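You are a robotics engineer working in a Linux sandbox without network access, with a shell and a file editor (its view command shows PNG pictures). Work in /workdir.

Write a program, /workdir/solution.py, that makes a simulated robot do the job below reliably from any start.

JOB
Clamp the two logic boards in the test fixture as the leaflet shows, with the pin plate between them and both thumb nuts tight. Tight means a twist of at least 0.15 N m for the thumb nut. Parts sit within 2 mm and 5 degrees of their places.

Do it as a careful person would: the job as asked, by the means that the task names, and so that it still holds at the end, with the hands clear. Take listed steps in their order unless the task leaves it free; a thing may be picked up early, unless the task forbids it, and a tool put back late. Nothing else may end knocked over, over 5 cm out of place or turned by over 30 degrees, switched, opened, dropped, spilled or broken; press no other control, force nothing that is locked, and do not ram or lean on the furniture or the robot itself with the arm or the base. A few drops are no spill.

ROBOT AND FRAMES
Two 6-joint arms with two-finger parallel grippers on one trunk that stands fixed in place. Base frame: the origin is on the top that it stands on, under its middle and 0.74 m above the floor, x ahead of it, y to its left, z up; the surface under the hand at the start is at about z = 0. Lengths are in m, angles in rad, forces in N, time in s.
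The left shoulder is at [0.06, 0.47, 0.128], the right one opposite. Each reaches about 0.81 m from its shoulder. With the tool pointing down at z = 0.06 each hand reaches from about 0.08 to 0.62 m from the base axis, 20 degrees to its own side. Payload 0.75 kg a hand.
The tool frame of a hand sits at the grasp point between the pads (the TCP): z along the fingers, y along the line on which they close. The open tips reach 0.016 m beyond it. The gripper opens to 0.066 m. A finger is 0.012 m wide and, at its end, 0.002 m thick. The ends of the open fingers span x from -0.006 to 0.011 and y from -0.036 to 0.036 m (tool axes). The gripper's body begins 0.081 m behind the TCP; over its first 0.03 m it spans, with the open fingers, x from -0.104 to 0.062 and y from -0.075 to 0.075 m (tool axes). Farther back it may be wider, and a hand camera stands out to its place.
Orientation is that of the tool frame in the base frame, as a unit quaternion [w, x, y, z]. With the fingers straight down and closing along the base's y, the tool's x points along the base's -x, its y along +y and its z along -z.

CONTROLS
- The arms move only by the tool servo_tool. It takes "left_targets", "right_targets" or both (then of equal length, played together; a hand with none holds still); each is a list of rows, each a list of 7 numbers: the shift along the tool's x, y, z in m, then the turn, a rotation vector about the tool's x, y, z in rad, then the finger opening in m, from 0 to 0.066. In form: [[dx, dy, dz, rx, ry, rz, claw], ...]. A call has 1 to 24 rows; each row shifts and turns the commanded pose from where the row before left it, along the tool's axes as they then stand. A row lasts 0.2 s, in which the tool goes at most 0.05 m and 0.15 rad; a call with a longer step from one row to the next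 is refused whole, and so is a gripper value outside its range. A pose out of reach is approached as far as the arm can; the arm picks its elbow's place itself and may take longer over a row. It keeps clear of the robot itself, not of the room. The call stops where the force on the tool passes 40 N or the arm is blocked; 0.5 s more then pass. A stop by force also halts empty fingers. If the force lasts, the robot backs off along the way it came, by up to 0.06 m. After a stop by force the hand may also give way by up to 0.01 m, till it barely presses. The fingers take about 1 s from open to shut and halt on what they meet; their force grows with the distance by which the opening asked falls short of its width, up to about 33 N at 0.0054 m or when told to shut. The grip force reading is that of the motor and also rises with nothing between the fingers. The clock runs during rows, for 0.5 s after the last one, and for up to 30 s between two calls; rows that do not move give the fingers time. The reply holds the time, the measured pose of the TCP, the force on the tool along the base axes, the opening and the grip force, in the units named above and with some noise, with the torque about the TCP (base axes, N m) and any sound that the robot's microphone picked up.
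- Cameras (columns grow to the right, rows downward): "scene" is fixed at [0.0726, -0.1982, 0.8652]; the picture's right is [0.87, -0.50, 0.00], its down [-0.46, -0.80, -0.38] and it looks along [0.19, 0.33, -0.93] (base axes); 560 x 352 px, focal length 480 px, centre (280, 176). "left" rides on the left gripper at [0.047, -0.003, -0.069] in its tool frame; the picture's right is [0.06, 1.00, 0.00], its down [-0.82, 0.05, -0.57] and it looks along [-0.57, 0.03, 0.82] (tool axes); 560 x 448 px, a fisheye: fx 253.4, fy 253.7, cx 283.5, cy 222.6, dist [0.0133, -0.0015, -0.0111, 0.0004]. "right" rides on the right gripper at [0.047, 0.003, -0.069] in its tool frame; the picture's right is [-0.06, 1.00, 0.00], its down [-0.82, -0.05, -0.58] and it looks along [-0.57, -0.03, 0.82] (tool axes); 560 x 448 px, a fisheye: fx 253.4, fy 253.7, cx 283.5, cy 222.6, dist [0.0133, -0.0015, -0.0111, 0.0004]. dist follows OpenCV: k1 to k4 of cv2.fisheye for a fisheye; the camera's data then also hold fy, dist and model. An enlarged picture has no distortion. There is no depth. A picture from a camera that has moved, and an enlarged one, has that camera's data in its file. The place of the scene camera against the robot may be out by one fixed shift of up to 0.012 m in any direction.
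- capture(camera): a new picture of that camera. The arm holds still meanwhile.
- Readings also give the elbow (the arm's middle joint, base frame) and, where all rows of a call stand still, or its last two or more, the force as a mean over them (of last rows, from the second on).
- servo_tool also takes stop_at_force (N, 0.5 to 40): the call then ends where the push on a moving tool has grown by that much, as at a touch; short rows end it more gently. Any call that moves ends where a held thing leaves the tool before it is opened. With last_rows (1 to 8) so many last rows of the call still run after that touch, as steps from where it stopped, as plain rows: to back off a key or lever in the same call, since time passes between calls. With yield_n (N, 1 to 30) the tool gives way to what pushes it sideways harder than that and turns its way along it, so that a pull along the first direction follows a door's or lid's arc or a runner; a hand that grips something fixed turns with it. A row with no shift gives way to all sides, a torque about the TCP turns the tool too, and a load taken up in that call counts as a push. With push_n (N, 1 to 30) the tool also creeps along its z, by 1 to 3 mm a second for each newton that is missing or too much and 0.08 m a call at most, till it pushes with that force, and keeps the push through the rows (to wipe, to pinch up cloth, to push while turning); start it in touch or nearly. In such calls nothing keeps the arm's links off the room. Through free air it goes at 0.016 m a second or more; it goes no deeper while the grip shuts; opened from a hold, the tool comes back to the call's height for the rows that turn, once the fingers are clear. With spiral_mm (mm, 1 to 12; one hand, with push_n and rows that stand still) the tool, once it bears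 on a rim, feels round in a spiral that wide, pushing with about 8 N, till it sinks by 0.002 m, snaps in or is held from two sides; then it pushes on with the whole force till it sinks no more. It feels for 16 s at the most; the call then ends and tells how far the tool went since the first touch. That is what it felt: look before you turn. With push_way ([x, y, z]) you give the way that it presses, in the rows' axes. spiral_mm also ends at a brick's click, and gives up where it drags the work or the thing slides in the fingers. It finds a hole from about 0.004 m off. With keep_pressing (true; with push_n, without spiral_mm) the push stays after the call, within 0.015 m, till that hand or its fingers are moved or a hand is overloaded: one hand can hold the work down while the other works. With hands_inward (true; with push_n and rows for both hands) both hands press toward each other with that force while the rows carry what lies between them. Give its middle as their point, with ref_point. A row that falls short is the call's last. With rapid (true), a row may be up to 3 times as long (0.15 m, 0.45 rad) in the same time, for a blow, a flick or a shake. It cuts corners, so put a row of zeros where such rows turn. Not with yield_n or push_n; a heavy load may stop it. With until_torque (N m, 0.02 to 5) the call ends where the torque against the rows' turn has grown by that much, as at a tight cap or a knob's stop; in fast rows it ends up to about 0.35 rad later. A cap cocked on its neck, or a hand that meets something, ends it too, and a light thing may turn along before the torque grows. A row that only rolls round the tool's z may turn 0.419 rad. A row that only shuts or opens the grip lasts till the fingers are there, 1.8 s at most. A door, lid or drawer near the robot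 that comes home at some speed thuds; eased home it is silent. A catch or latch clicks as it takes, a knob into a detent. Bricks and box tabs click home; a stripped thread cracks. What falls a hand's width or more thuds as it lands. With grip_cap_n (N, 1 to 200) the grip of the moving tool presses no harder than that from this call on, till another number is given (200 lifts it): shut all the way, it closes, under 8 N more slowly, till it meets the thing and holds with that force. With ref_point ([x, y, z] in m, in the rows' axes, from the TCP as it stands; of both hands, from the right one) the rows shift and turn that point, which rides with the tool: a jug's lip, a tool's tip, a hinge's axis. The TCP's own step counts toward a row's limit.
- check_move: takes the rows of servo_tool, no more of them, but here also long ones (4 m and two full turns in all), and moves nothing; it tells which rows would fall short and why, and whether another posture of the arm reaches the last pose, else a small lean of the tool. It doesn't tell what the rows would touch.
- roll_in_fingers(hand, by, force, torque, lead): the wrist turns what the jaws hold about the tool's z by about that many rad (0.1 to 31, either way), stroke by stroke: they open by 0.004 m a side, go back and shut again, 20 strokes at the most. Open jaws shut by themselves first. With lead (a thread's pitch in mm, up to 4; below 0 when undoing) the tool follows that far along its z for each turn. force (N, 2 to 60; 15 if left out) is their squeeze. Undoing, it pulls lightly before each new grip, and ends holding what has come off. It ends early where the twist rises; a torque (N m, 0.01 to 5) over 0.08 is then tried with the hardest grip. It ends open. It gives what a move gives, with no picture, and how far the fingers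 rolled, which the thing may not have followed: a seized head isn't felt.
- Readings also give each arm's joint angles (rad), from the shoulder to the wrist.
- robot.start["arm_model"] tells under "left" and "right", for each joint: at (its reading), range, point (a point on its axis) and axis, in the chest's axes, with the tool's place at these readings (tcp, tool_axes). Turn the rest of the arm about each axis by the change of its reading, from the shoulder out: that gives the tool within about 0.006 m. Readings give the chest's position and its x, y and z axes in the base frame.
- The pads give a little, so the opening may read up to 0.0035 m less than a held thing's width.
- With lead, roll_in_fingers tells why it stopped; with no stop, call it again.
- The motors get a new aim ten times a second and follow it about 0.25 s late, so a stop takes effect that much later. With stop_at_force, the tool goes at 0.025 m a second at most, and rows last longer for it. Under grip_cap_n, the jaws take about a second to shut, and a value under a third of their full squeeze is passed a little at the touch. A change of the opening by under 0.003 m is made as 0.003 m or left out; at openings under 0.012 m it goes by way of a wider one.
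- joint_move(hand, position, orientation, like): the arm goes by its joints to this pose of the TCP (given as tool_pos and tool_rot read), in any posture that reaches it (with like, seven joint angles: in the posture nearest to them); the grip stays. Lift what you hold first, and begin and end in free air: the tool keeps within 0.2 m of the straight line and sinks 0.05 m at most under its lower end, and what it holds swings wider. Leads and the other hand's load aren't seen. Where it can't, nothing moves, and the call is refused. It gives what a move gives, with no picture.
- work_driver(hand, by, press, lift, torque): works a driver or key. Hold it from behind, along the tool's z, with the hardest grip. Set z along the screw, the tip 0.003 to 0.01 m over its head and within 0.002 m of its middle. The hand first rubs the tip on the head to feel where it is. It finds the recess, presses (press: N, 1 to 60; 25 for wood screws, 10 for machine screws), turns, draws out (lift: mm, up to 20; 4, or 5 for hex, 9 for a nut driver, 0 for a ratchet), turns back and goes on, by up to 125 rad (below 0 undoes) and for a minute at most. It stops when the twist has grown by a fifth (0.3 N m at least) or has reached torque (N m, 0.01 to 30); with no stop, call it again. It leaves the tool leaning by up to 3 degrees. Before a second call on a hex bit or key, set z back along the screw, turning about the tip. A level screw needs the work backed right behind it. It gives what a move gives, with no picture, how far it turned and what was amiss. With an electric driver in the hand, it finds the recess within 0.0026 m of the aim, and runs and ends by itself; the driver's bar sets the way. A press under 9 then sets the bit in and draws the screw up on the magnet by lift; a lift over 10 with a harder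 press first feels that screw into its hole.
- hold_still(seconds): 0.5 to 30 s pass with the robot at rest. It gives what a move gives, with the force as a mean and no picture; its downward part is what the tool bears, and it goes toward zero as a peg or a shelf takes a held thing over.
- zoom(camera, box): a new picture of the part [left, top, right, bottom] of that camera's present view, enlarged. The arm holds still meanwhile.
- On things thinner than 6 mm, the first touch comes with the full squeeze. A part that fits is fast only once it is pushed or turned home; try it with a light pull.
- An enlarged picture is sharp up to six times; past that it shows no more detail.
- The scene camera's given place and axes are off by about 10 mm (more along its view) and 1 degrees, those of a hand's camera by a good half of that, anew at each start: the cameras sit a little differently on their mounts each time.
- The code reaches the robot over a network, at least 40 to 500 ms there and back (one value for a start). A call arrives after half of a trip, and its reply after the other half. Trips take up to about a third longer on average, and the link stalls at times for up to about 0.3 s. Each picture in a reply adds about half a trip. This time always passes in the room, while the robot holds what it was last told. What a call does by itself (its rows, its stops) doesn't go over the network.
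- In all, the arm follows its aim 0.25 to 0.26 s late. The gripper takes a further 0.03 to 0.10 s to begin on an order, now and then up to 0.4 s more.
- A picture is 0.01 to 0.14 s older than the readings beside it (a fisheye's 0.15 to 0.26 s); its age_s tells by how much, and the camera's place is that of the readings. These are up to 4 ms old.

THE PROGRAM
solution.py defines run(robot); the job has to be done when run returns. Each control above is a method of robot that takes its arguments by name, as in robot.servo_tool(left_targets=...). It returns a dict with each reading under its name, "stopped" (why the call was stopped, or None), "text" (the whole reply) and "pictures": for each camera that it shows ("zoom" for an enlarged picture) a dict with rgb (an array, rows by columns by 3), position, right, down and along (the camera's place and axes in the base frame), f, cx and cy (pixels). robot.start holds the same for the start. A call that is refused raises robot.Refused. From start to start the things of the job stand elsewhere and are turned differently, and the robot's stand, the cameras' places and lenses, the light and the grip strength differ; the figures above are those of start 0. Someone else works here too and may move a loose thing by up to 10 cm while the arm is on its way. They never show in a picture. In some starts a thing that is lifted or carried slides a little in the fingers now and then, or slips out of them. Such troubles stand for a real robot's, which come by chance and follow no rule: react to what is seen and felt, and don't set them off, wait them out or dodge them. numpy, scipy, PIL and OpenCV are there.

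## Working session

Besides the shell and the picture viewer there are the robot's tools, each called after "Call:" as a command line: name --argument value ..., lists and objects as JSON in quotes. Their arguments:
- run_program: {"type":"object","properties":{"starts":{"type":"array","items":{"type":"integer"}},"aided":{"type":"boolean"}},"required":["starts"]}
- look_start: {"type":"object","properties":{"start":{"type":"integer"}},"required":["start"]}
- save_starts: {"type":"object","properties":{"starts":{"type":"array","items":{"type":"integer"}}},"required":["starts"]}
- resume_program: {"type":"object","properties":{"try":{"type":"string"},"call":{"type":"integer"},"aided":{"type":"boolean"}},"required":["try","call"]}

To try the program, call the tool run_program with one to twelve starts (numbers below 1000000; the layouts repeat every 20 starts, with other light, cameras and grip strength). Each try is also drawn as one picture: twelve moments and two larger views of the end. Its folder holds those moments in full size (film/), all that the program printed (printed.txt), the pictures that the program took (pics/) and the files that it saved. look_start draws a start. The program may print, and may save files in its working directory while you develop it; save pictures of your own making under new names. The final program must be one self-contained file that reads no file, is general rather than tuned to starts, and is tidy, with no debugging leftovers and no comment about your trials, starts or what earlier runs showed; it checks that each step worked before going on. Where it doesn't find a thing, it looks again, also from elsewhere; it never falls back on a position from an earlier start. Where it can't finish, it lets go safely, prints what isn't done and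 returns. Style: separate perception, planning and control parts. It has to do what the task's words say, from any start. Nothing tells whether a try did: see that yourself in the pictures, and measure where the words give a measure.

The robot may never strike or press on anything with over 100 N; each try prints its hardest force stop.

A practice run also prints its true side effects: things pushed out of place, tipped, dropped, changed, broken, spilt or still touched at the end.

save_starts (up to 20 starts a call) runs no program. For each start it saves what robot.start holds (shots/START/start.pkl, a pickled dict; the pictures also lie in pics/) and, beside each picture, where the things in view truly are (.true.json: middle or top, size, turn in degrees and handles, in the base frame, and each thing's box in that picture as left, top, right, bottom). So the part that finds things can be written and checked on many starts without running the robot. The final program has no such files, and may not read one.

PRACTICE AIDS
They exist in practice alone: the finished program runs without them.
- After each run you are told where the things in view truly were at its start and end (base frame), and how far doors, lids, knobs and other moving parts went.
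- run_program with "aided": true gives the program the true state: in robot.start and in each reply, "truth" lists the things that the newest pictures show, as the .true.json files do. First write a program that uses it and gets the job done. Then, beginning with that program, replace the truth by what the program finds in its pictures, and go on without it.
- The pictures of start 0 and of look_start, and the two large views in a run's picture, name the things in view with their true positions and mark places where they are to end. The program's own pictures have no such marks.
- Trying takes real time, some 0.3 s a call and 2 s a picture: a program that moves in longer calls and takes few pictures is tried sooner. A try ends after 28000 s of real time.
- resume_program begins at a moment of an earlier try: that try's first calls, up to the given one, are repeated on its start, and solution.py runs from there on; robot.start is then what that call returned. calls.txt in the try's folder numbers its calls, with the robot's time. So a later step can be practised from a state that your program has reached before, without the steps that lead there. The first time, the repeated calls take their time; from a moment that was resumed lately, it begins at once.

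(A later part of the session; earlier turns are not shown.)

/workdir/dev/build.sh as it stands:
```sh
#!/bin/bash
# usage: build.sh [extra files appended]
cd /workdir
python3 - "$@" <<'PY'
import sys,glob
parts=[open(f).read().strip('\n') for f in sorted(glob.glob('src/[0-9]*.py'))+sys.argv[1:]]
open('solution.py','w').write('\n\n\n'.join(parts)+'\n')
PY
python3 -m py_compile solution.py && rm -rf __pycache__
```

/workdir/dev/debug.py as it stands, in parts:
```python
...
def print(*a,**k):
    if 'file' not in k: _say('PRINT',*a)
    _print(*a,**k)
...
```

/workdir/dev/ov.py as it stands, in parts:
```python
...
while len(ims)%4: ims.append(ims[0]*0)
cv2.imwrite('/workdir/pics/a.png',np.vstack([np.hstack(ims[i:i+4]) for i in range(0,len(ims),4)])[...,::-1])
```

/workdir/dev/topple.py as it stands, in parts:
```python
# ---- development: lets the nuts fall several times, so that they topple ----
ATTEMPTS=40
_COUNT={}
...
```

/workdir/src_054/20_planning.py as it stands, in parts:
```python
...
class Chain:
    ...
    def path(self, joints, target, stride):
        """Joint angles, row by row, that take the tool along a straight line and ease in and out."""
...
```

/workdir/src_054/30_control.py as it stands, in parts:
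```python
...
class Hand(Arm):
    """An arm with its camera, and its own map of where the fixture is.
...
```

Call:
run_program --starts '[61000,62002,63004,64005,65008,66010,67011,68014,69015,70016,71018,72019]'

```text
start 61000: the program ran to its end; ended at 712 s after 559 calls; force stops 0; side effects: none; picture: runs/054_start61000/film.png
truly, at the start (base frame, m): green logic board middle [0.235, 0.175, 0.016], turned -104.0 degrees; pin plate middle [0.222, -0.12, 0.017], turned -69.0 degrees; blue logic board middle [0.322, -0.125, 0.016], turned -12.0 degrees; pressure bar middle [0.32, 0.195, 0.018], turned -81.0 degrees; thumb nut middle [0.332, 0.069, 0.014], turned 100.0 degrees; thumb nut middle [0.35, -0.01, 0.014], turned 90.0 degrees; test fixture middle [0.255, 0.025, 0.035], turned -90.0 degrees; grey job board middle [0.28, 0.025, 0.007], turned -90.0 degrees; test fixture leaflet middle [0.529, 0.055, 0.133], turned -88.0 degrees; pen middle [0.606, -0.4, 0.075], turned 29.0 degrees; pen pot middle [0.631, -0.385, 0.049], turned -90.0 degrees; pen middle [0.629, -0.413, 0.075], turned 91.0 degrees
truly, at the end (base frame, m): green logic board middle [0.255, 0.026, 0.036], turned -90.0 degrees; pin plate middle [0.255, 0.026, 0.041], turned -90.0 degrees; blue logic board middle [0.255, 0.026, 0.045], turned -90.0 degrees; pressure bar middle [0.255, 0.027, 0.051], turned -90.0 degrees; thumb nut middle [0.255, 0.078, 0.063], turned -75.0 degrees; thumb nut middle [0.255, -0.026, 0.063], turned 122.0 degrees; pencil middle [0.603, -0.369, 0.089], turned -29.0 degrees; pen middle [0.606, -0.4, 0.075], turned 29.0 degrees; marker pen middle [0.633, -0.368, 0.072], turned 17.0 degrees; pen middle [0.629, -0.413, 0.075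], turned 91.0 degrees; pen middle [0.655, -0.371, 0.075], turned -152.0 degrees; pencil middle [0.658, -0.4, 0.089], turned 150.0 degrees; pen pot middle [0.631, -0.385, 0.049], turned -90.0 degrees; test fixture leaflet middle [0.529, 0.055, 0.133], turned -88.0 degrees; test fixture middle [0.255, 0.026, 0.035], turned -90.0 degrees; tissue box middle [0.6, 0.555, 0.085], turned -82.0 degrees
Done: the boards are clamped and both thumb nuts are tight.

start 62002: the program ran to its end; ended at 795 s after 582 calls; force stops 0; side effects: none; picture: runs/054_start62002/film.png
truly, at the start (base frame, m): green logic board middle [0.135, 0.125, 0.016], turned -104.0 degrees; pin plate middle [0.122, -0.17, 0.017], turned -69.0 degrees; blue logic board middle [0.222, -0.175, 0.016], turned -12.0 degrees; pressure bar middle [0.22, 0.145, 0.018], turned -81.0 degrees; thumb nut middle [0.256, -0.006, 0.014], turned 159.0 degrees; thumb nut middle [0.25, -0.06, 0.014], turned 90.0 degrees; test fixture leaflet middle [0.44, -0.031, 0.133], turned -92.0 degrees; grey job board middle [0.18, -0.025, 0.007], turned -90.0 degrees; test fixture middle [0.155, -0.025, 0.035], turned -90.0 degrees; pencil middle [0.503, -0.419, 0.089], turned -29.0 degrees
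truly, at the end (base frame, m): pin plate middle [0.155, -0.025, 0.041], turned -90.0 degrees; blue logic board middle [0.155, -0.025, 0.045], turned -90.0 degrees; pressure bar middle [0.155, -0.025, 0.051], turned -90.0 degrees; thumb nut middle [0.155, 0.027, 0.063], turned -1.0 degrees; thumb nut middle [0.155, -0.077, 0.063], turned -144.0 degrees; marker pen middle [0.533, -0.418, 0.072], turned 17.0 degrees; pen middle [0.555, -0.421, 0.075], turned -152.0 degrees; tissue box middle [0.5, 0.505, 0.085], turned -82.0 degrees; pen pot middle [0.531, -0.435, 0.049], turned -90.0 degrees; test fixture leaflet middle [0.44, -0.031, 0.133], turned -92.0 degrees; duct tape middle [0.5, -0.56, 0.024], turned -90.0 degrees; grey job board middle [0.18, -0.025, 0.007], turned -90.0 degrees; test fixture middle [0.155, -0.025, 0.035], turned -90.0 degrees
Done: the boards are clamped and both thumb nuts are tight.

start 63004: the program ran to its end; ended at 947 s after 712 calls; force stops 0; side effects: none; picture: runs/054_start63004/film.png
truly, at the start (base frame, m): green logic board middle [0.235, 0.175, 0.016], turned -104.0 degrees; pin plate middle [0.222, -0.12, 0.017], turned -69.0 degrees; blue logic board middle [0.322, -0.125, 0.016], turned -12.0 degrees; pressure bar middle [0.32, 0.195, 0.018], turned -81.0 degrees; thumb nut middle [0.35, 0.06, 0.014], turned 90.0 degrees; thumb nut middle [0.331, -0.037, 0.014], turned -103.0 degrees; test fixture middle [0.255, 0.025, 0.035], turned -90.0 degrees; grey job board middle [0.28, 0.025, 0.007], turned -90.0 degrees; test fixture leaflet middle [0.541, 0.081, 0.133], turned -83.0 degrees; marker pen middle [0.633, -0.368, 0.072], turned 17.0 degrees; pen middle [0.655, -0.371, 0.075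], turned -152.0 degrees; pen pot middle [0.631, -0.385, 0.049], turned -90.0 degrees; pencil middle [0.658, -0.4, 0.089], turned 150.0 degrees
truly, at the end (base frame, m): pin plate middle [0.254, 0.025, 0.041], turned -90.0 degrees; blue logic board middle [0.254, 0.025, 0.045], turned -90.0 degrees; pressure bar middle [0.254, 0.026, 0.051], turned -90.0 degrees; thumb nut middle [0.254, 0.077, 0.063], turned -163.0 degrees; thumb nut middle [0.254, -0.027, 0.063], turned -41.0 degrees; pencil middle [0.603, -0.369, 0.089], turned -29.0 degrees; pen middle [0.606, -0.4, 0.075], turned 29.0 degrees; pen middle [0.629, -0.413, 0.075], turned 91.0 degrees; marker pen middle [0.633, -0.368, 0.072], turned 17.0 degrees; test fixture leaflet middle [0.541, 0.081, 0.133], turned -83.0 degrees; pen middle [0.655, -0.371, 0.075], turned -152.0 degrees; pencil middle [0.658, -0.4, 0.089], turned 150.0 degrees; pen pot middle [0.631, -0.385, 0.049], turned -90.0 degrees; duct tape middle [0.6, -0.51, 0.024], turned -90.0 degrees; test fixture middle [0.254, 0.025, 0.035], turned -90.0 degrees; tissue box middle [0.6, 0.555, 0.085], turned -82.0 degrees
pressure bar: it sits badly in the fingers
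pressure bar: the left arm stopped in row 1 (left hand): the held thing left the tool; the commanded pose is now the measured one
thumb nut: lost sight of the thumb nut
thumb nut: the left arm stopped in row 13 (left hand): the held thing left the tool; the commanded pose is now the measured one
thumb nut: it had fallen over
Done: the boards are clamped and both thumb nuts are tight.

start 64005: the program ran to its end; ended at 870 s after 588 calls; force stops 0; side effects: none; picture: runs/054_start64005/film.png
truly, at the start (base frame, m): green logic board middle [0.185, 0.175, 0.016], turned -104.0 degrees; pin plate middle [0.172, -0.12, 0.017], turned -69.0 degrees; blue logic board middle [0.272, -0.125, 0.016], turned -12.0 degrees; pressure bar middle [0.27, 0.195, 0.018], turned -81.0 degrees; thumb nut middle [0.3, 0.06, 0.014], turned 90.0 degrees; thumb nut middle [0.316, -0.035, 0.014], turned 50.0 degrees; test fixture leaflet middle [0.504, 0.011, 0.133], turned -89.0 degrees; test fixture middle [0.205, 0.025, 0.035], turned -90.0 degrees; grey job board middle [0.23, 0.025, 0.007], turned -90.0 degrees; pencil middle [0.553, -0.369, 0.089], turned -29.0 degrees; marker pen middle [0.583, -0.368, 0.072], turned 17.0 degrees; pen middle [0.556, -0.4, 0.075], turned 29.0 degrees; pen pot middle [0.581, -0.384, 0.049], turned -90.0 degrees; pen middle [0.58, -0.412, 0.075], turned 91.0 degrees; pencil middle [0.608, -0.4, 0.089], turned 150.0 degrees
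truly, at the end (base frame, m): green logic board middle [0.205, 0.024, 0.036], turned -90.0 degrees; pin plate middle [0.205, 0.024, 0.041], turned -90.0 degrees; blue logic board middle [0.205, 0.024, 0.045], turned -90.0 degrees; pressure bar middle [0.205, 0.025, 0.051], turned -90.0 degrees; thumb nut middle [0.205, 0.076, 0.063], turned -65.0 degrees; thumb nut middle [0.205, -0.028, 0.063], turned 96.0 degrees; pencil middle [0.553, -0.369, 0.089], turned -29.0 degrees; pen middle [0.556, -0.4, 0.075], turned 29.0 degrees; marker pen middle [0.583, -0.368, 0.072], turned 17.0 degrees; pen middle [0.58, -0.412, 0.075], turned 91.0 degrees; pen middle [0.605, -0.371, 0.075], turned -152.0 degrees; pencil middle [0.608, -0.4, 0.089], turned 150.0 degrees; pen pot middle [0.581, -0.384, 0.049], turned -90.0 degrees; tissue box middle [0.55, 0.555, 0.085], turned -82.0 degrees; duct tape middle [0.55, -0.51, 0.024], turned -90.0 degrees; test fixture leaflet middle [0.504, 0.011, 0.133], turned -89.0 degrees
Done: the boards are clamped and both thumb nuts are tight.

start 65008: the program ran to its end; ended at 634 s after 565 calls; force stops 0; side effects: none; picture: runs/054_start65008/film.png
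truly, at the start (base frame, m): green logic board middle [0.135, 0.175, 0.016], turned -104.0 degrees; pin plate middle [0.122, -0.12, 0.017], turned -69.0 degrees; blue logic board middle [0.222, -0.125, 0.016], turned -12.0 degrees; pressure bar middle [0.22, 0.195, 0.018], turned -81.0 degrees; thumb nut middle [0.243, 0.035, 0.014], turned 22.0 degrees; thumb nut middle [0.25, -0.01, 0.014], turned 90.0 degrees; test fixture leaflet middle [0.457, 0.004, 0.133], turned -96.0 degrees; grey job board middle [0.18, 0.025, 0.007], turned -90.0 degrees; test fixture middle [0.155, 0.025, 0.035], turned -90.0 degrees; pen middle [0.506, -0.4, 0.075], turned 29.0 degrees; pen pot middle [0.531, -0.384, 0.049], turned -90.0 degrees; tissue box middle [0.5, 0.555, 0.085], turned -82.0 degrees; pencil middle [0.558, -0.4, 0.089], turned 150.0 degrees
truly, at the end (base frame, m): green logic board middle [0.155, 0.025, 0.036], turned -90.0 degrees; pin plate middle [0.155, 0.025, 0.041], turned -90.0 degrees; blue logic board middle [0.155, 0.025, 0.045], turned -90.0 degrees; pressure bar middle [0.155, 0.025, 0.051], turned -90.0 degrees; thumb nut middle [0.155, 0.077, 0.063], turned -165.0 degrees; thumb nut middle [0.155, -0.027, 0.063], turned 142.0 degrees; pencil middle [0.503, -0.369, 0.089], turned -29.0 degrees; pen middle [0.506, -0.4, 0.075], turned 29.0 degrees; marker pen middle [0.533, -0.368, 0.072], turned 17.0 degrees; pen middle [0.53, -0.412, 0.075], turned 91.0 degrees; pen middle [0.555, -0.371, 0.075], turned -152.0 degrees; pencil middle [0.558, -0.4, 0.089], turned 150.0 degrees; pen pot middle [0.531, -0.384, 0.049], turned -90.0 degrees; duct tape middle [0.5, -0.51, 0.024], turned -90.0 degrees; tissue box middle [0.5, 0.555, 0.085], turned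 -82.0 degrees; test fixture leaflet middle [0.457, 0.004, 0.133], turned -96.0 degrees
Done: the boards are clamped and both thumb nuts are tight.

start 66010: the program ran to its end; ended at 947 s after 580 calls; force stops 0; side effects: none; picture: runs/054_start66010/film.png
truly, at the start (base frame, m): green logic board middle [0.135, 0.125, 0.016], turned -104.0 degrees; pin plate middle [0.122, -0.17, 0.017], turned -69.0 degrees; blue logic board middle [0.222, -0.175, 0.016], turned -12.0 degrees; pressure bar middle [0.22, 0.145, 0.018], turned -81.0 degrees; thumb nut middle [0.25, 0.01, 0.014], turned 90.0 degrees; thumb nut middle [0.246, -0.078, 0.014], turned -125.0 degrees; test fixture leaflet middle [0.438, -0.018, 0.133], turned -86.0 degrees; pencil middle [0.503, -0.419, 0.089], turned -29.0 degrees; marker pen middle [0.533, -0.418, 0.072], turned 17.0 degrees; pen middle [0.506, -0.45, 0.075], turned 29.0 degrees; pen middle [0.555, -0.421, 0.075], turned -152.0 degrees; grey job board middle [0.18, -0.025, 0.007], turned -90.0 degrees; pen pot middle [0.531, -0.434, 0.049], turned -90.0 degrees; pencil middle [0.558, -0.45, 0.089], turned 150.0 degrees; pen middle [0.53, -0.462, 0.075], turned 91.0 degrees; test fixture middle [0.155, -0.025, 0.035], turned -90.0 degrees
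truly, at the end (base frame, m): green logic board middle [0.155, -0.025, 0.036], turned -91.0 degrees; pin plate middle [0.154, -0.025, 0.041], turned -90.0 degrees; blue logic board middle [0.155, -0.025, 0.045], turned -90.0 degrees; pressure bar middle [0.154, -0.025, 0.051], turned -91.0 degrees; thumb nut middle [0.155, 0.027, 0.063], turned -99.0 degrees; thumb nut middle [0.154, -0.077, 0.063], turned -71.0 degrees; pencil middle [0.503, -0.419, 0.089], turned -29.0 degrees; pen middle [0.506, -0.45, 0.075], turned 29.0 degrees; marker pen middle [0.533, -0.418, 0.072], turned 17.0 degrees; pen middle [0.53, -0.462, 0.075], turned 91.0 degrees; pen middle [0.555, -0.421, 0.075], turned -152.0 degrees; tissue box middle [0.5, 0.505, 0.085], turned -82.0 degrees; pencil middle [0.558, -0.45, 0.089], turned 150.0 degrees; pen pot middle [0.531, -0.434, 0.049], turned -90.0 degrees; duct tape middle [0.5, -0.56, 0.024], turned -90.0 degrees; test fixture leaflet middle [0.438, -0.018, 0.133], turned -86.0 degrees
thumb nut: lost sight of the thumb nut
Done: the boards are clamped and both thumb nuts are tight.

start 67011: the program ran to its end; ended at 752 s after 590 calls; force stops 0; side effects: none; picture: runs/054_start67011/film.png
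truly, at the start (base frame, m): green logic board middle [0.185, 0.175, 0.016], turned -104.0 degrees; pin plate middle [0.172, -0.12, 0.017], turned -69.0 degrees; blue logic board middle [0.272, -0.125, 0.016], turned -12.0 degrees; pressure bar middle [0.27, 0.195, 0.018], turned -81.0 degrees; thumb nut middle [0.29, 0.078, 0.014], turned -30.0 degrees; thumb nut middle [0.277, 0.0, 0.014], turned 91.0 degrees; test fixture leaflet middle [0.49, -0.047, 0.133], turned -87.0 degrees; test fixture middle [0.205, 0.025, 0.035], turned -90.0 degrees; grey job board middle [0.23, 0.025, 0.007], turned -90.0 degrees; pencil middle [0.553, -0.369, 0.089], turned -29.0 degrees; marker pen middle [0.583, -0.368, 0.072], turned 17.0 degrees; pen middle [0.556, -0.4, 0.075], turned 29.0 degrees; pen middle [0.605, -0.371, 0.075], turned -152.0 degrees; pen pot middle [0.581, -0.384, 0.049], turned -90.0 degrees; pen middle [0.58, -0.412, 0.075], turned 91.0 degrees; pencil middle [0.608, -0.4, 0.089], turned 150.0 degrees
truly, at the end (base frame, m): green logic board middle [0.205, 0.025, 0.036], turned -90.0 degrees; pin plate middle [0.205, 0.025, 0.041], turned -90.0 degrees; blue logic board middle [0.205, 0.026, 0.045], turned -90.0 degrees; pressure bar middle [0.204, 0.026, 0.051], turned -90.0 degrees; thumb nut middle [0.205, 0.078, 0.063], turned 166.0 degrees; thumb nut middle [0.205, -0.026, 0.063], turned 170.0 degrees; pencil middle [0.553, -0.369, 0.089], turned -29.0 degrees; pen middle [0.556, -0.4, 0.075], turned 29.0 degrees; marker pen middle [0.583, -0.368, 0.072], turned 17.0 degrees; pen middle [0.58, -0.412, 0.075], turned 91.0 degrees; pen middle [0.605, -0.371, 0.075], turned -152.0 degrees; pencil middle [0.608, -0.4, 0.089], turned 150.0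 degrees; pen pot middle [0.581, -0.384, 0.049], turned -90.0 degrees; duct tape middle [0.55, -0.51, 0.024], turned -90.0 degrees; test fixture leaflet middle [0.49, -0.047, 0.133], turned -87.0 degrees; tissue box middle [0.55, 0.555, 0.085], turned -82.0 degrees
Done: the boards are clamped and both thumb nuts are tight.

start 68014: the program ran to its end; ended at 646 s after 566 calls; force stops 0; side effects: none; picture: runs/054_start68014/film.png
truly, at the start (base frame, m): green logic board middle [0.285, 0.175, 0.016], turned -104.0 degrees; pin plate middle [0.272, -0.12, 0.017], turned -69.0 degrees; blue logic board middle [0.372, -0.125, 0.016], turned -12.0 degrees; pressure bar middle [0.37, 0.195, 0.018], turned -81.0 degrees; thumb nut middle [0.388, 0.051, 0.014], turned 22.0 degrees; thumb nut middle [0.4, -0.01, 0.014], turned 90.0 degrees; test fixture middle [0.305, 0.025, 0.035], turned -90.0 degrees; grey job board middle [0.33, 0.025, 0.007], turned -90.0 degrees; test fixture leaflet middle [0.6, -0.025, 0.133], turned -87.0 degrees
truly, at the end (base frame, m): green logic board middle [0.304, 0.024, 0.036], turned -91.0 degrees; pin plate middle [0.304, 0.025, 0.041], turned -90.0 degrees; blue logic board middle [0.304, 0.025, 0.045], turned -90.0 degrees; pressure bar middle [0.304, 0.025, 0.051], turned -91.0 degrees; thumb nut middle [0.304, 0.077, 0.063], turned -163.0 degrees; thumb nut middle [0.304, -0.027, 0.063], turned 117.0 degrees; pencil middle [0.653, -0.369, 0.089], turned -29.0 degrees; pen middle [0.656, -0.4, 0.075], turned 29.0 degrees; test fixture middle [0.304, 0.025, 0.035], turned -91.0 degrees; grey job board middle [0.33, 0.025, 0.007], turned -90.0 degrees; pen middle [0.68, -0.412, 0.075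], turned 91.0 degrees; marker pen middle [0.683, -0.368, 0.072], turned 17.0 degrees; pen pot middle [0.681, -0.384, 0.049], turned -90.0 degrees; pen middle [0.705, -0.371, 0.075], turned -152.0 degrees; pencil middle [0.708, -0.4, 0.089], turned 150.0 degrees; duct tape middle [0.65, -0.51, 0.024], turned -90.0 degrees
Done: the boards are clamped and both thumb nuts are tight.

start 69015: the program ran to its end; ended at 671 s after 562 calls; force stops 0; side effects: none; picture: runs/054_start69015/film.png
truly, at the start (base frame, m): green logic board middle [0.185, 0.225, 0.016], turned -104.0 degrees; pin plate middle [0.172, -0.07, 0.017], turned -69.0 degrees; blue logic board middle [0.272, -0.075, 0.016], turned -12.0 degrees; pressure bar middle [0.27, 0.245, 0.018], turned -81.0 degrees; thumb nut middle [0.3, 0.11, 0.014], turned 90.0 degrees; thumb nut middle [0.286, 0.017, 0.014], turned -123.0 degrees; test fixture leaflet middle [0.492, 0.048, 0.133], turned -96.0 degrees; test fixture middle [0.205, 0.075, 0.035], turned -90.0 degrees; grey job board middle [0.23, 0.075, 0.007], turned -90.0 degrees; pencil middle [0.553, -0.319, 0.089], turned -29.0 degrees; pen middle [0.556, -0.35, 0.075], turned 29.0 degrees; pen pot middle [0.581, -0.334, 0.049], turned -90.0 degrees; pen middle [0.58, -0.362, 0.075], turned 91.0 degrees; tissue box middle [0.55, 0.605, 0.085], turned -82.0 degrees
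truly, at the end (base frame, m): green logic board middle [0.203, 0.077, 0.036], turned -91.0 degrees; pin plate middle [0.203, 0.076, 0.041], turned -91.0 degrees; blue logic board middle [0.203, 0.076, 0.045], turned -91.0 degrees; pressure bar middle [0.203, 0.076, 0.051], turned -91.0 degrees; thumb nut middle [0.204, 0.129, 0.063], turned -128.0 degrees; thumb nut middle [0.202, 0.025, 0.063], turned 82.0 degrees; pencil middle [0.553, -0.319, 0.089], turned -29.0 degrees; pen middle [0.556, -0.35, 0.075], turned 29.0 degrees; pen middle [0.58, -0.362, 0.075], turned 91.0 degrees; marker pen middle [0.583, -0.318, 0.072], turned 17.0 degrees; pencil middle [0.608, -0.35, 0.089], turned 150.0 degrees; pen middle [0.605, -0.321, 0.075], turned -152.0 degrees; pen pot middle [0.581, -0.334, 0.049], turned -90.0 degrees; duct tape middle [0.55, -0.46, 0.024], turned -90.0 degrees; test fixture leaflet middle [0.492, 0.048, 0.133], turned -96.0 degrees; test fixture middle [0.203, 0.077, 0.035], turned -91.0 degrees
Done: the boards are clamped and both thumb nuts are tight.

start 70016: the program ran to its end; ended at 717 s after 607 calls; force stops 0; side effects: none; picture: runs/054_start70016/film.png
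truly, at the start (base frame, m): green logic board middle [0.185, 0.125, 0.016], turned -104.0 degrees; pin plate middle [0.172, -0.17, 0.017], turned -69.0 degrees; blue logic board middle [0.272, -0.175, 0.016], turned -12.0 degrees; pressure bar middle [0.27, 0.145, 0.018], turned -81.0 degrees; thumb nut middle [0.3, 0.01, 0.014], turned 90.0 degrees; thumb nut middle [0.3, -0.06, 0.014], turned 90.0 degrees; test fixture leaflet middle [0.494, 0.07, 0.133], turned -87.0 degrees; test fixture middle [0.205, -0.025, 0.035], turned -90.0 degrees; grey job board middle [0.23, -0.025, 0.007], turned -90.0 degrees; pencil middle [0.553, -0.419, 0.089], turned -29.0 degrees; pen middle [0.556, -0.45, 0.075], turned 29.0 degrees; pen pot middle [0.581, -0.434, 0.049], turned -90.0 degrees; pen middle [0.58, -0.462, 0.075], turned 91.0 degrees
truly, at the end (base frame, m): green logic board middle [0.205, -0.026, 0.036], turned -90.0 degrees; pin plate middle [0.205, -0.025, 0.041], turned -90.0 degrees; blue logic board middle [0.205, -0.025, 0.045], turned -90.0 degrees; pressure bar middle [0.205, -0.026, 0.051], turned -91.0 degrees; thumb nut middle [0.205, 0.027, 0.063], turned -139.0 degrees; thumb nut middle [0.204, -0.077, 0.063], turned 120.0 degrees; pencil middle [0.553, -0.419, 0.089], turned -29.0 degrees; pen middle [0.556, -0.45, 0.075], turned 29.0 degrees; marker pen middle [0.583, -0.418, 0.072], turned 17.0 degrees; pen middle [0.605, -0.421, 0.075], turned -152.0 degrees; tissue box middle [0.55, 0.505, 0.085], turned -82.0 degrees; pencil middle [0.608, -0.45, 0.089], turned 150.0 degrees; pen pot middle [0.581, -0.434, 0.049], turned -90.0 degrees; test fixture leaflet middle [0.494, 0.07, 0.133], turned -87.0 degrees; duct tape middle [0.55,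 -0.56, 0.024], turned -90.0 degrees; test fixture middle [0.205, -0.025, 0.035], turned -90.0 degrees
Done: the boards are clamped and both thumb nuts are tight.

start 71018: the program ran to its end; ended at 813 s after 560 calls; force stops 0; side effects: none; picture: runs/054_start71018/film.png
truly, at the start (base frame, m): green logic board middle [0.135, 0.175, 0.016], turned -104.0 degrees; pin plate middle [0.122, -0.12, 0.017], turned -69.0 degrees; blue logic board middle [0.222, -0.125, 0.016], turned -12.0 degrees; pressure bar middle [0.22, 0.195, 0.018], turned -81.0 degrees; thumb nut middle [0.262, 0.053, 0.014], turned 110.0 degrees; thumb nut middle [0.25, -0.01, 0.014], turned 90.0 degrees; test fixture leaflet middle [0.441, 0.043, 0.133], turned -96.0 degrees; grey job board middle [0.18, 0.025, 0.007], turned -90.0 degrees; test fixture middle [0.155, 0.025, 0.035], turned -90.0 degrees; pencil middle [0.503, -0.369, 0.089], turned -29.0 degrees; marker pen middle [0.533, -0.368, 0.072], turned 17.0 degrees; pen middle [0.506, -0.4, 0.075], turned 29.0 degrees; pen middle [0.555, -0.371, 0.075], turned -152.0 degrees; pen pot middle [0.531, -0.384, 0.049], turned -90.0 degrees; pencil middle [0.558, -0.4, 0.089], turned 150.0 degrees; pen middle [0.53, -0.412, 0.075], turned 91.0 degrees
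truly, at the end (base frame, m): green logic board middle [0.155, 0.024, 0.036], turned -91.0 degrees; pin plate middle [0.155, 0.024, 0.041], turned -91.0 degrees; blue logic board middle [0.155, 0.024, 0.045], turned -91.0 degrees; pressure bar middle [0.155, 0.024, 0.051], turned -90.0 degrees; thumb nut middle [0.155, 0.076, 0.063], turned -27.0 degrees; thumb nut middle [0.154, -0.028, 0.063], turned 126.0 degrees; pencil middle [0.503, -0.369, 0.089], turned -29.0 degrees; pen middle [0.506, -0.4, 0.075], turned 29.0 degrees; marker pen middle [0.533, -0.368, 0.072], turned 17.0 degrees; pen middle [0.53, -0.412, 0.075], turned 91.0 degrees; pen middle [0.555, -0.371, 0.075], turned -152.0 degrees; pencil middle [0.558, -0.4, 0.089], turned 150.0 degrees; pen pot middle [0.531, -0.384, 0.049], turned -90.0 degrees; tissue box middle [0.5, 0.555, 0.085], turned -82.0 degrees; duct tape middle [0.5, -0.51, 0.024], turned -90.0 degrees; test fixture leaflet middle [0.441, 0.043, 0.133], turned -96.0 degrees
Done: the boards are clamped and both thumb nuts are tight.

start 72019: the program ran to its end; ended at 839 s after 641 calls; force stops 0; side effects: none; picture: runs/054_start72019/film.png
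truly, at the start (base frame, m): green logic board middle [0.185, 0.125, 0.016], turned -104.0 degrees; pin plate middle [0.172, -0.17, 0.017], turned -69.0 degrees; blue logic board middle [0.272, -0.175, 0.016], turned -12.0 degrees; pressure bar middle [0.27, 0.145, 0.018], turned -81.0 degrees; thumb nut middle [0.292, 0.036, 0.014], turned -130.0 degrees; thumb nut middle [0.286, -0.088, 0.014], turned -161.0 degrees; test fixture leaflet middle [0.488, -0.088, 0.133], turned -89.0 degrees; test fixture middle [0.205, -0.025, 0.035], turned -90.0 degrees; grey job board middle [0.23, -0.025, 0.007], turned -90.0 degrees; pencil middle [0.553, -0.419, 0.089], turned -29.0 degrees; marker pen middle [0.583, -0.418, 0.072], turned 17.0 degrees; pen middle [0.556, -0.45, 0.075], turned 29.0 degrees; pen middle [0.605, -0.421, 0.075], turned -152.0 degrees
truly, at the end (base frame, m): green logic board middle [0.204, -0.025, 0.036], turned -90.0 degrees; pin plate middle [0.204, -0.025, 0.041], turned -90.0 degrees; blue logic board middle [0.205, -0.024, 0.045], turned -91.0 degrees; pressure bar middle [0.205, -0.024, 0.051], turned -90.0 degrees; thumb nut middle [0.205, 0.028, 0.063], turned 78.0 degrees; thumb nut middle [0.204, -0.076, 0.063], turned -110.0 degrees; pencil middle [0.553, -0.419, 0.089], turned -29.0 degrees; marker pen middle [0.583, -0.418, 0.072], turned 17.0 degrees; test fixture leaflet middle [0.488, -0.088, 0.133], turned -89.0 degrees; tissue box middle [0.55, 0.505, 0.085], turned -82.0 degrees; pen middle [0.605, -0.421, 0.075], turned -152.0 degrees; pencil middle [0.608, -0.45, 0.089], turned 150.0 degrees; pen pot middle [0.581, -0.435, 0.049], turned -90.0 degrees; duct tape middle [0.55, -0.56, 0.024], turned -90.0 degrees;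 test fixture middle [0.205, -0.024, 0.035], turned -90.0 degrees; grey job board middle [0.23, -0.025, 0.007], turned -90.0 degrees
green logic board: the left arm stopped in row 1 (left hand): the held thing left the tool; the commanded pose is now the measured one
green logic board: the right arm stopped in row 3 (right hand): the held thing left the tool; the commanded pose is now the measured one
Done: the boards are clamped and both thumb nuts are tight.
```

View /workdir/runs/054_start63004/film.png

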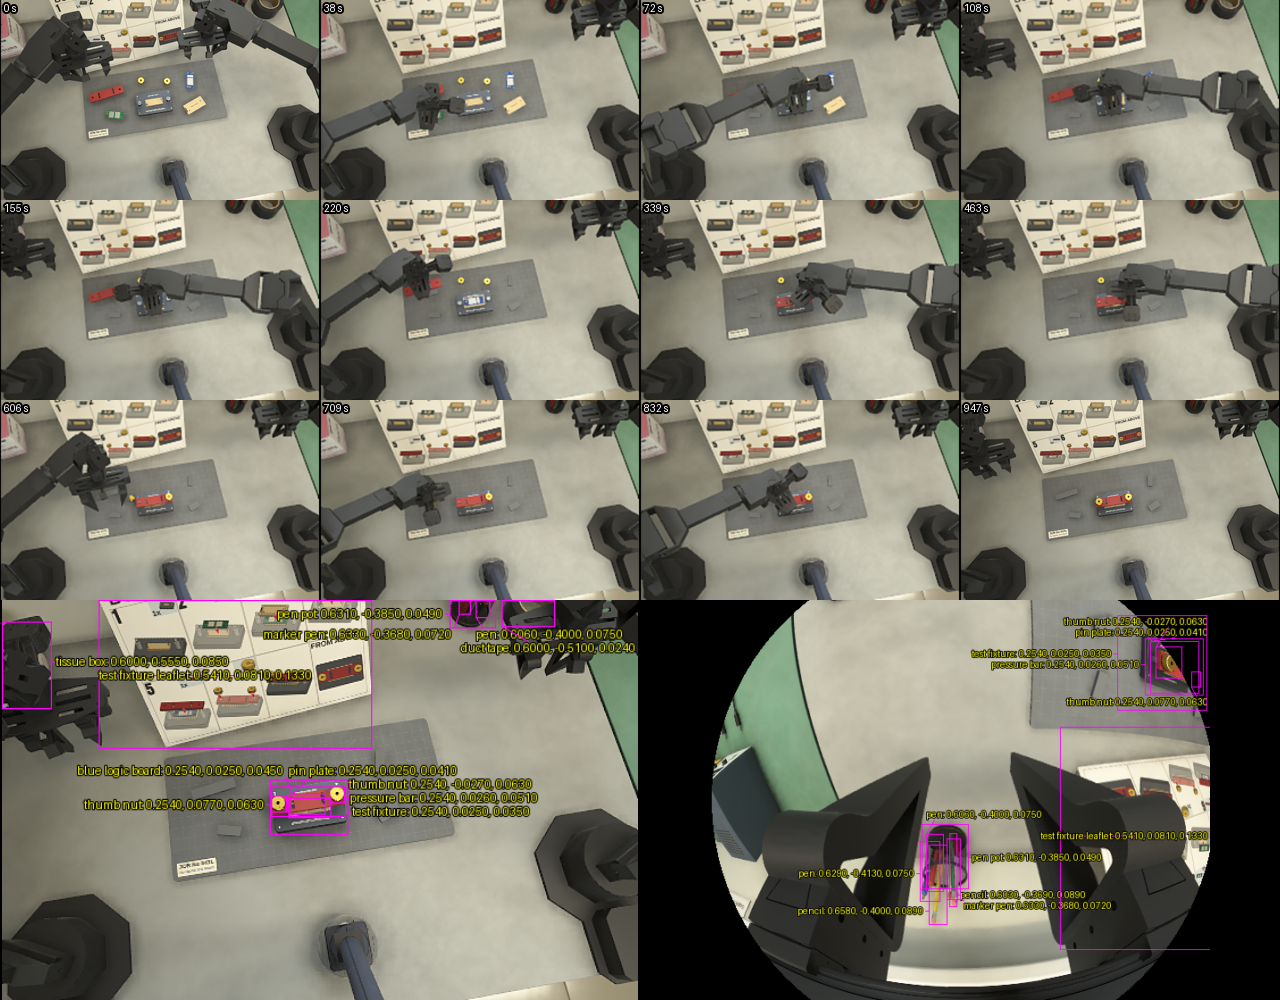

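```bash
cd /workdir; ls runs/054_start63004; ls runs/054_start63004/pics | wc -l; grep -n "left the tool" runs/054_start63004/calls.txt | cut -c1-200; ls runs/054_start63004/pics | tail -5; head -c 600 runs/054_start63004/calls.txt
```

```text
calls.txt
film
film.png
pics
printed.txt
solution.py
310
730_zoom.png
743_zoom.json
743_zoom.png
759_zoom.json
759_zoom.png
1 1.3 s joint_move
2 2.7 s joint_move
3 6.6 s servo_tool
4 6.8 s capture
5 7.0 s zoom
6 7.7 s zoom
7 8.2 s zoom
8 9.2 s zoom
9 10.0 s zoom
10 10.7 s zoom
11 11.2 s zoom
12 11.5 s zoom
13 16.4 s servo_tool
14 16.5 s zoom
15 21.5 s servo_tool
16 25.4 s servo_tool
17 25.6 s capture
18 25.9 s zoom
19 26.5 s zoom
20 31.7 s servo_tool
21 31.9 s zoom
22 34.9 s servo_tool
23 35.1 s zoom
24 37.9 s servo_tool
25 38.1 s zoom
26 39.5 s servo_tool
27 40.8 s servo_tool
28 42.1 s servo_tool
29 43.2 s servo_tool
30 44.3 s servo_tool
31 45.5 s servo_tool
32 46.8 s servo_tool
33 47.9 s servo_tool
34 49.2 s serv
```

```bash
cd /workdir; cat > dev/runpics.py <<'E'
import sys,glob,cv2,numpy as np,os
# usage: runpics.py RUN from to step
fs=sorted(glob.glob(f'/workdir/runs/{sys.argv[1]}/pics/*zoom.png'),key=lambda f:int(os.path.basename(f).split('_')[0]))[int(sys.argv[2]):int(sys.argv[3]) or None:int(sys.argv[4])]
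out=[]
for f in fs:
    o=cv2.resize(cv2.imread(f),(190,190),interpolation=cv2.INTER_AREA);cv2.putText(o,os.path.basename(f)[:-9],(3,14),0,.5,(0,255,255));out.append(o)
while len(out)%8: out.append(out[0]*0)
cv2.imwrite('/workdir/pics/a.png',np.vstack([np.hstack(out[i:i+8]) for i in range(0,len(out),8)]))
E
python dev/runpics.py 054_start63004 -36 0 1
```

```text
(no output)
```

View /workdir/pics/a.png

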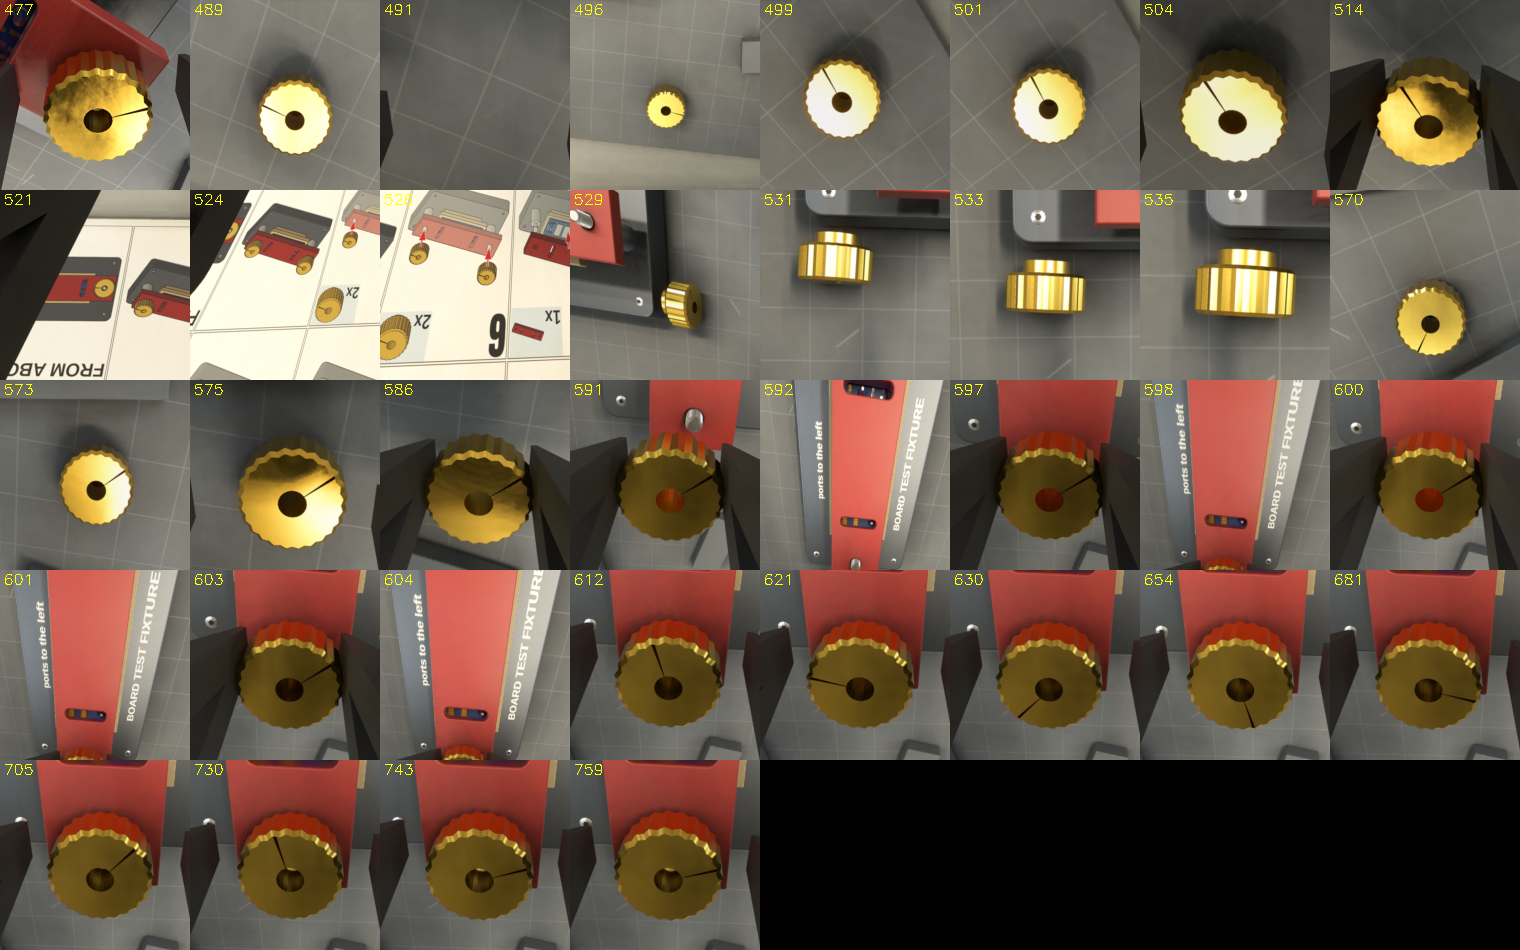

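```bash
cd /workdir; sed -i 's/^ATTEMPTS=40/ATTEMPTS=14/' dev/topple.py; cat > dev/guard.py <<'E'
# ---- development: ends a try that takes too many pictures ----
class _Enough(Exception): pass
_look=Hand.look
def _look2(s,*a,**k):
    if len(_PICS)>_MOST_PICS: raise _Enough
    return _look(s,*a,**k)
Hand.look=_look2
_MOST_PICS=330
_run3=run
def run(robot):
    try: _run3(robot)
    except _Enough: print('GUARD: too many pictures')
E
dev/build.sh dev/debug.py dev/topple.py dev/guard.py
```

```text
(no output)
```

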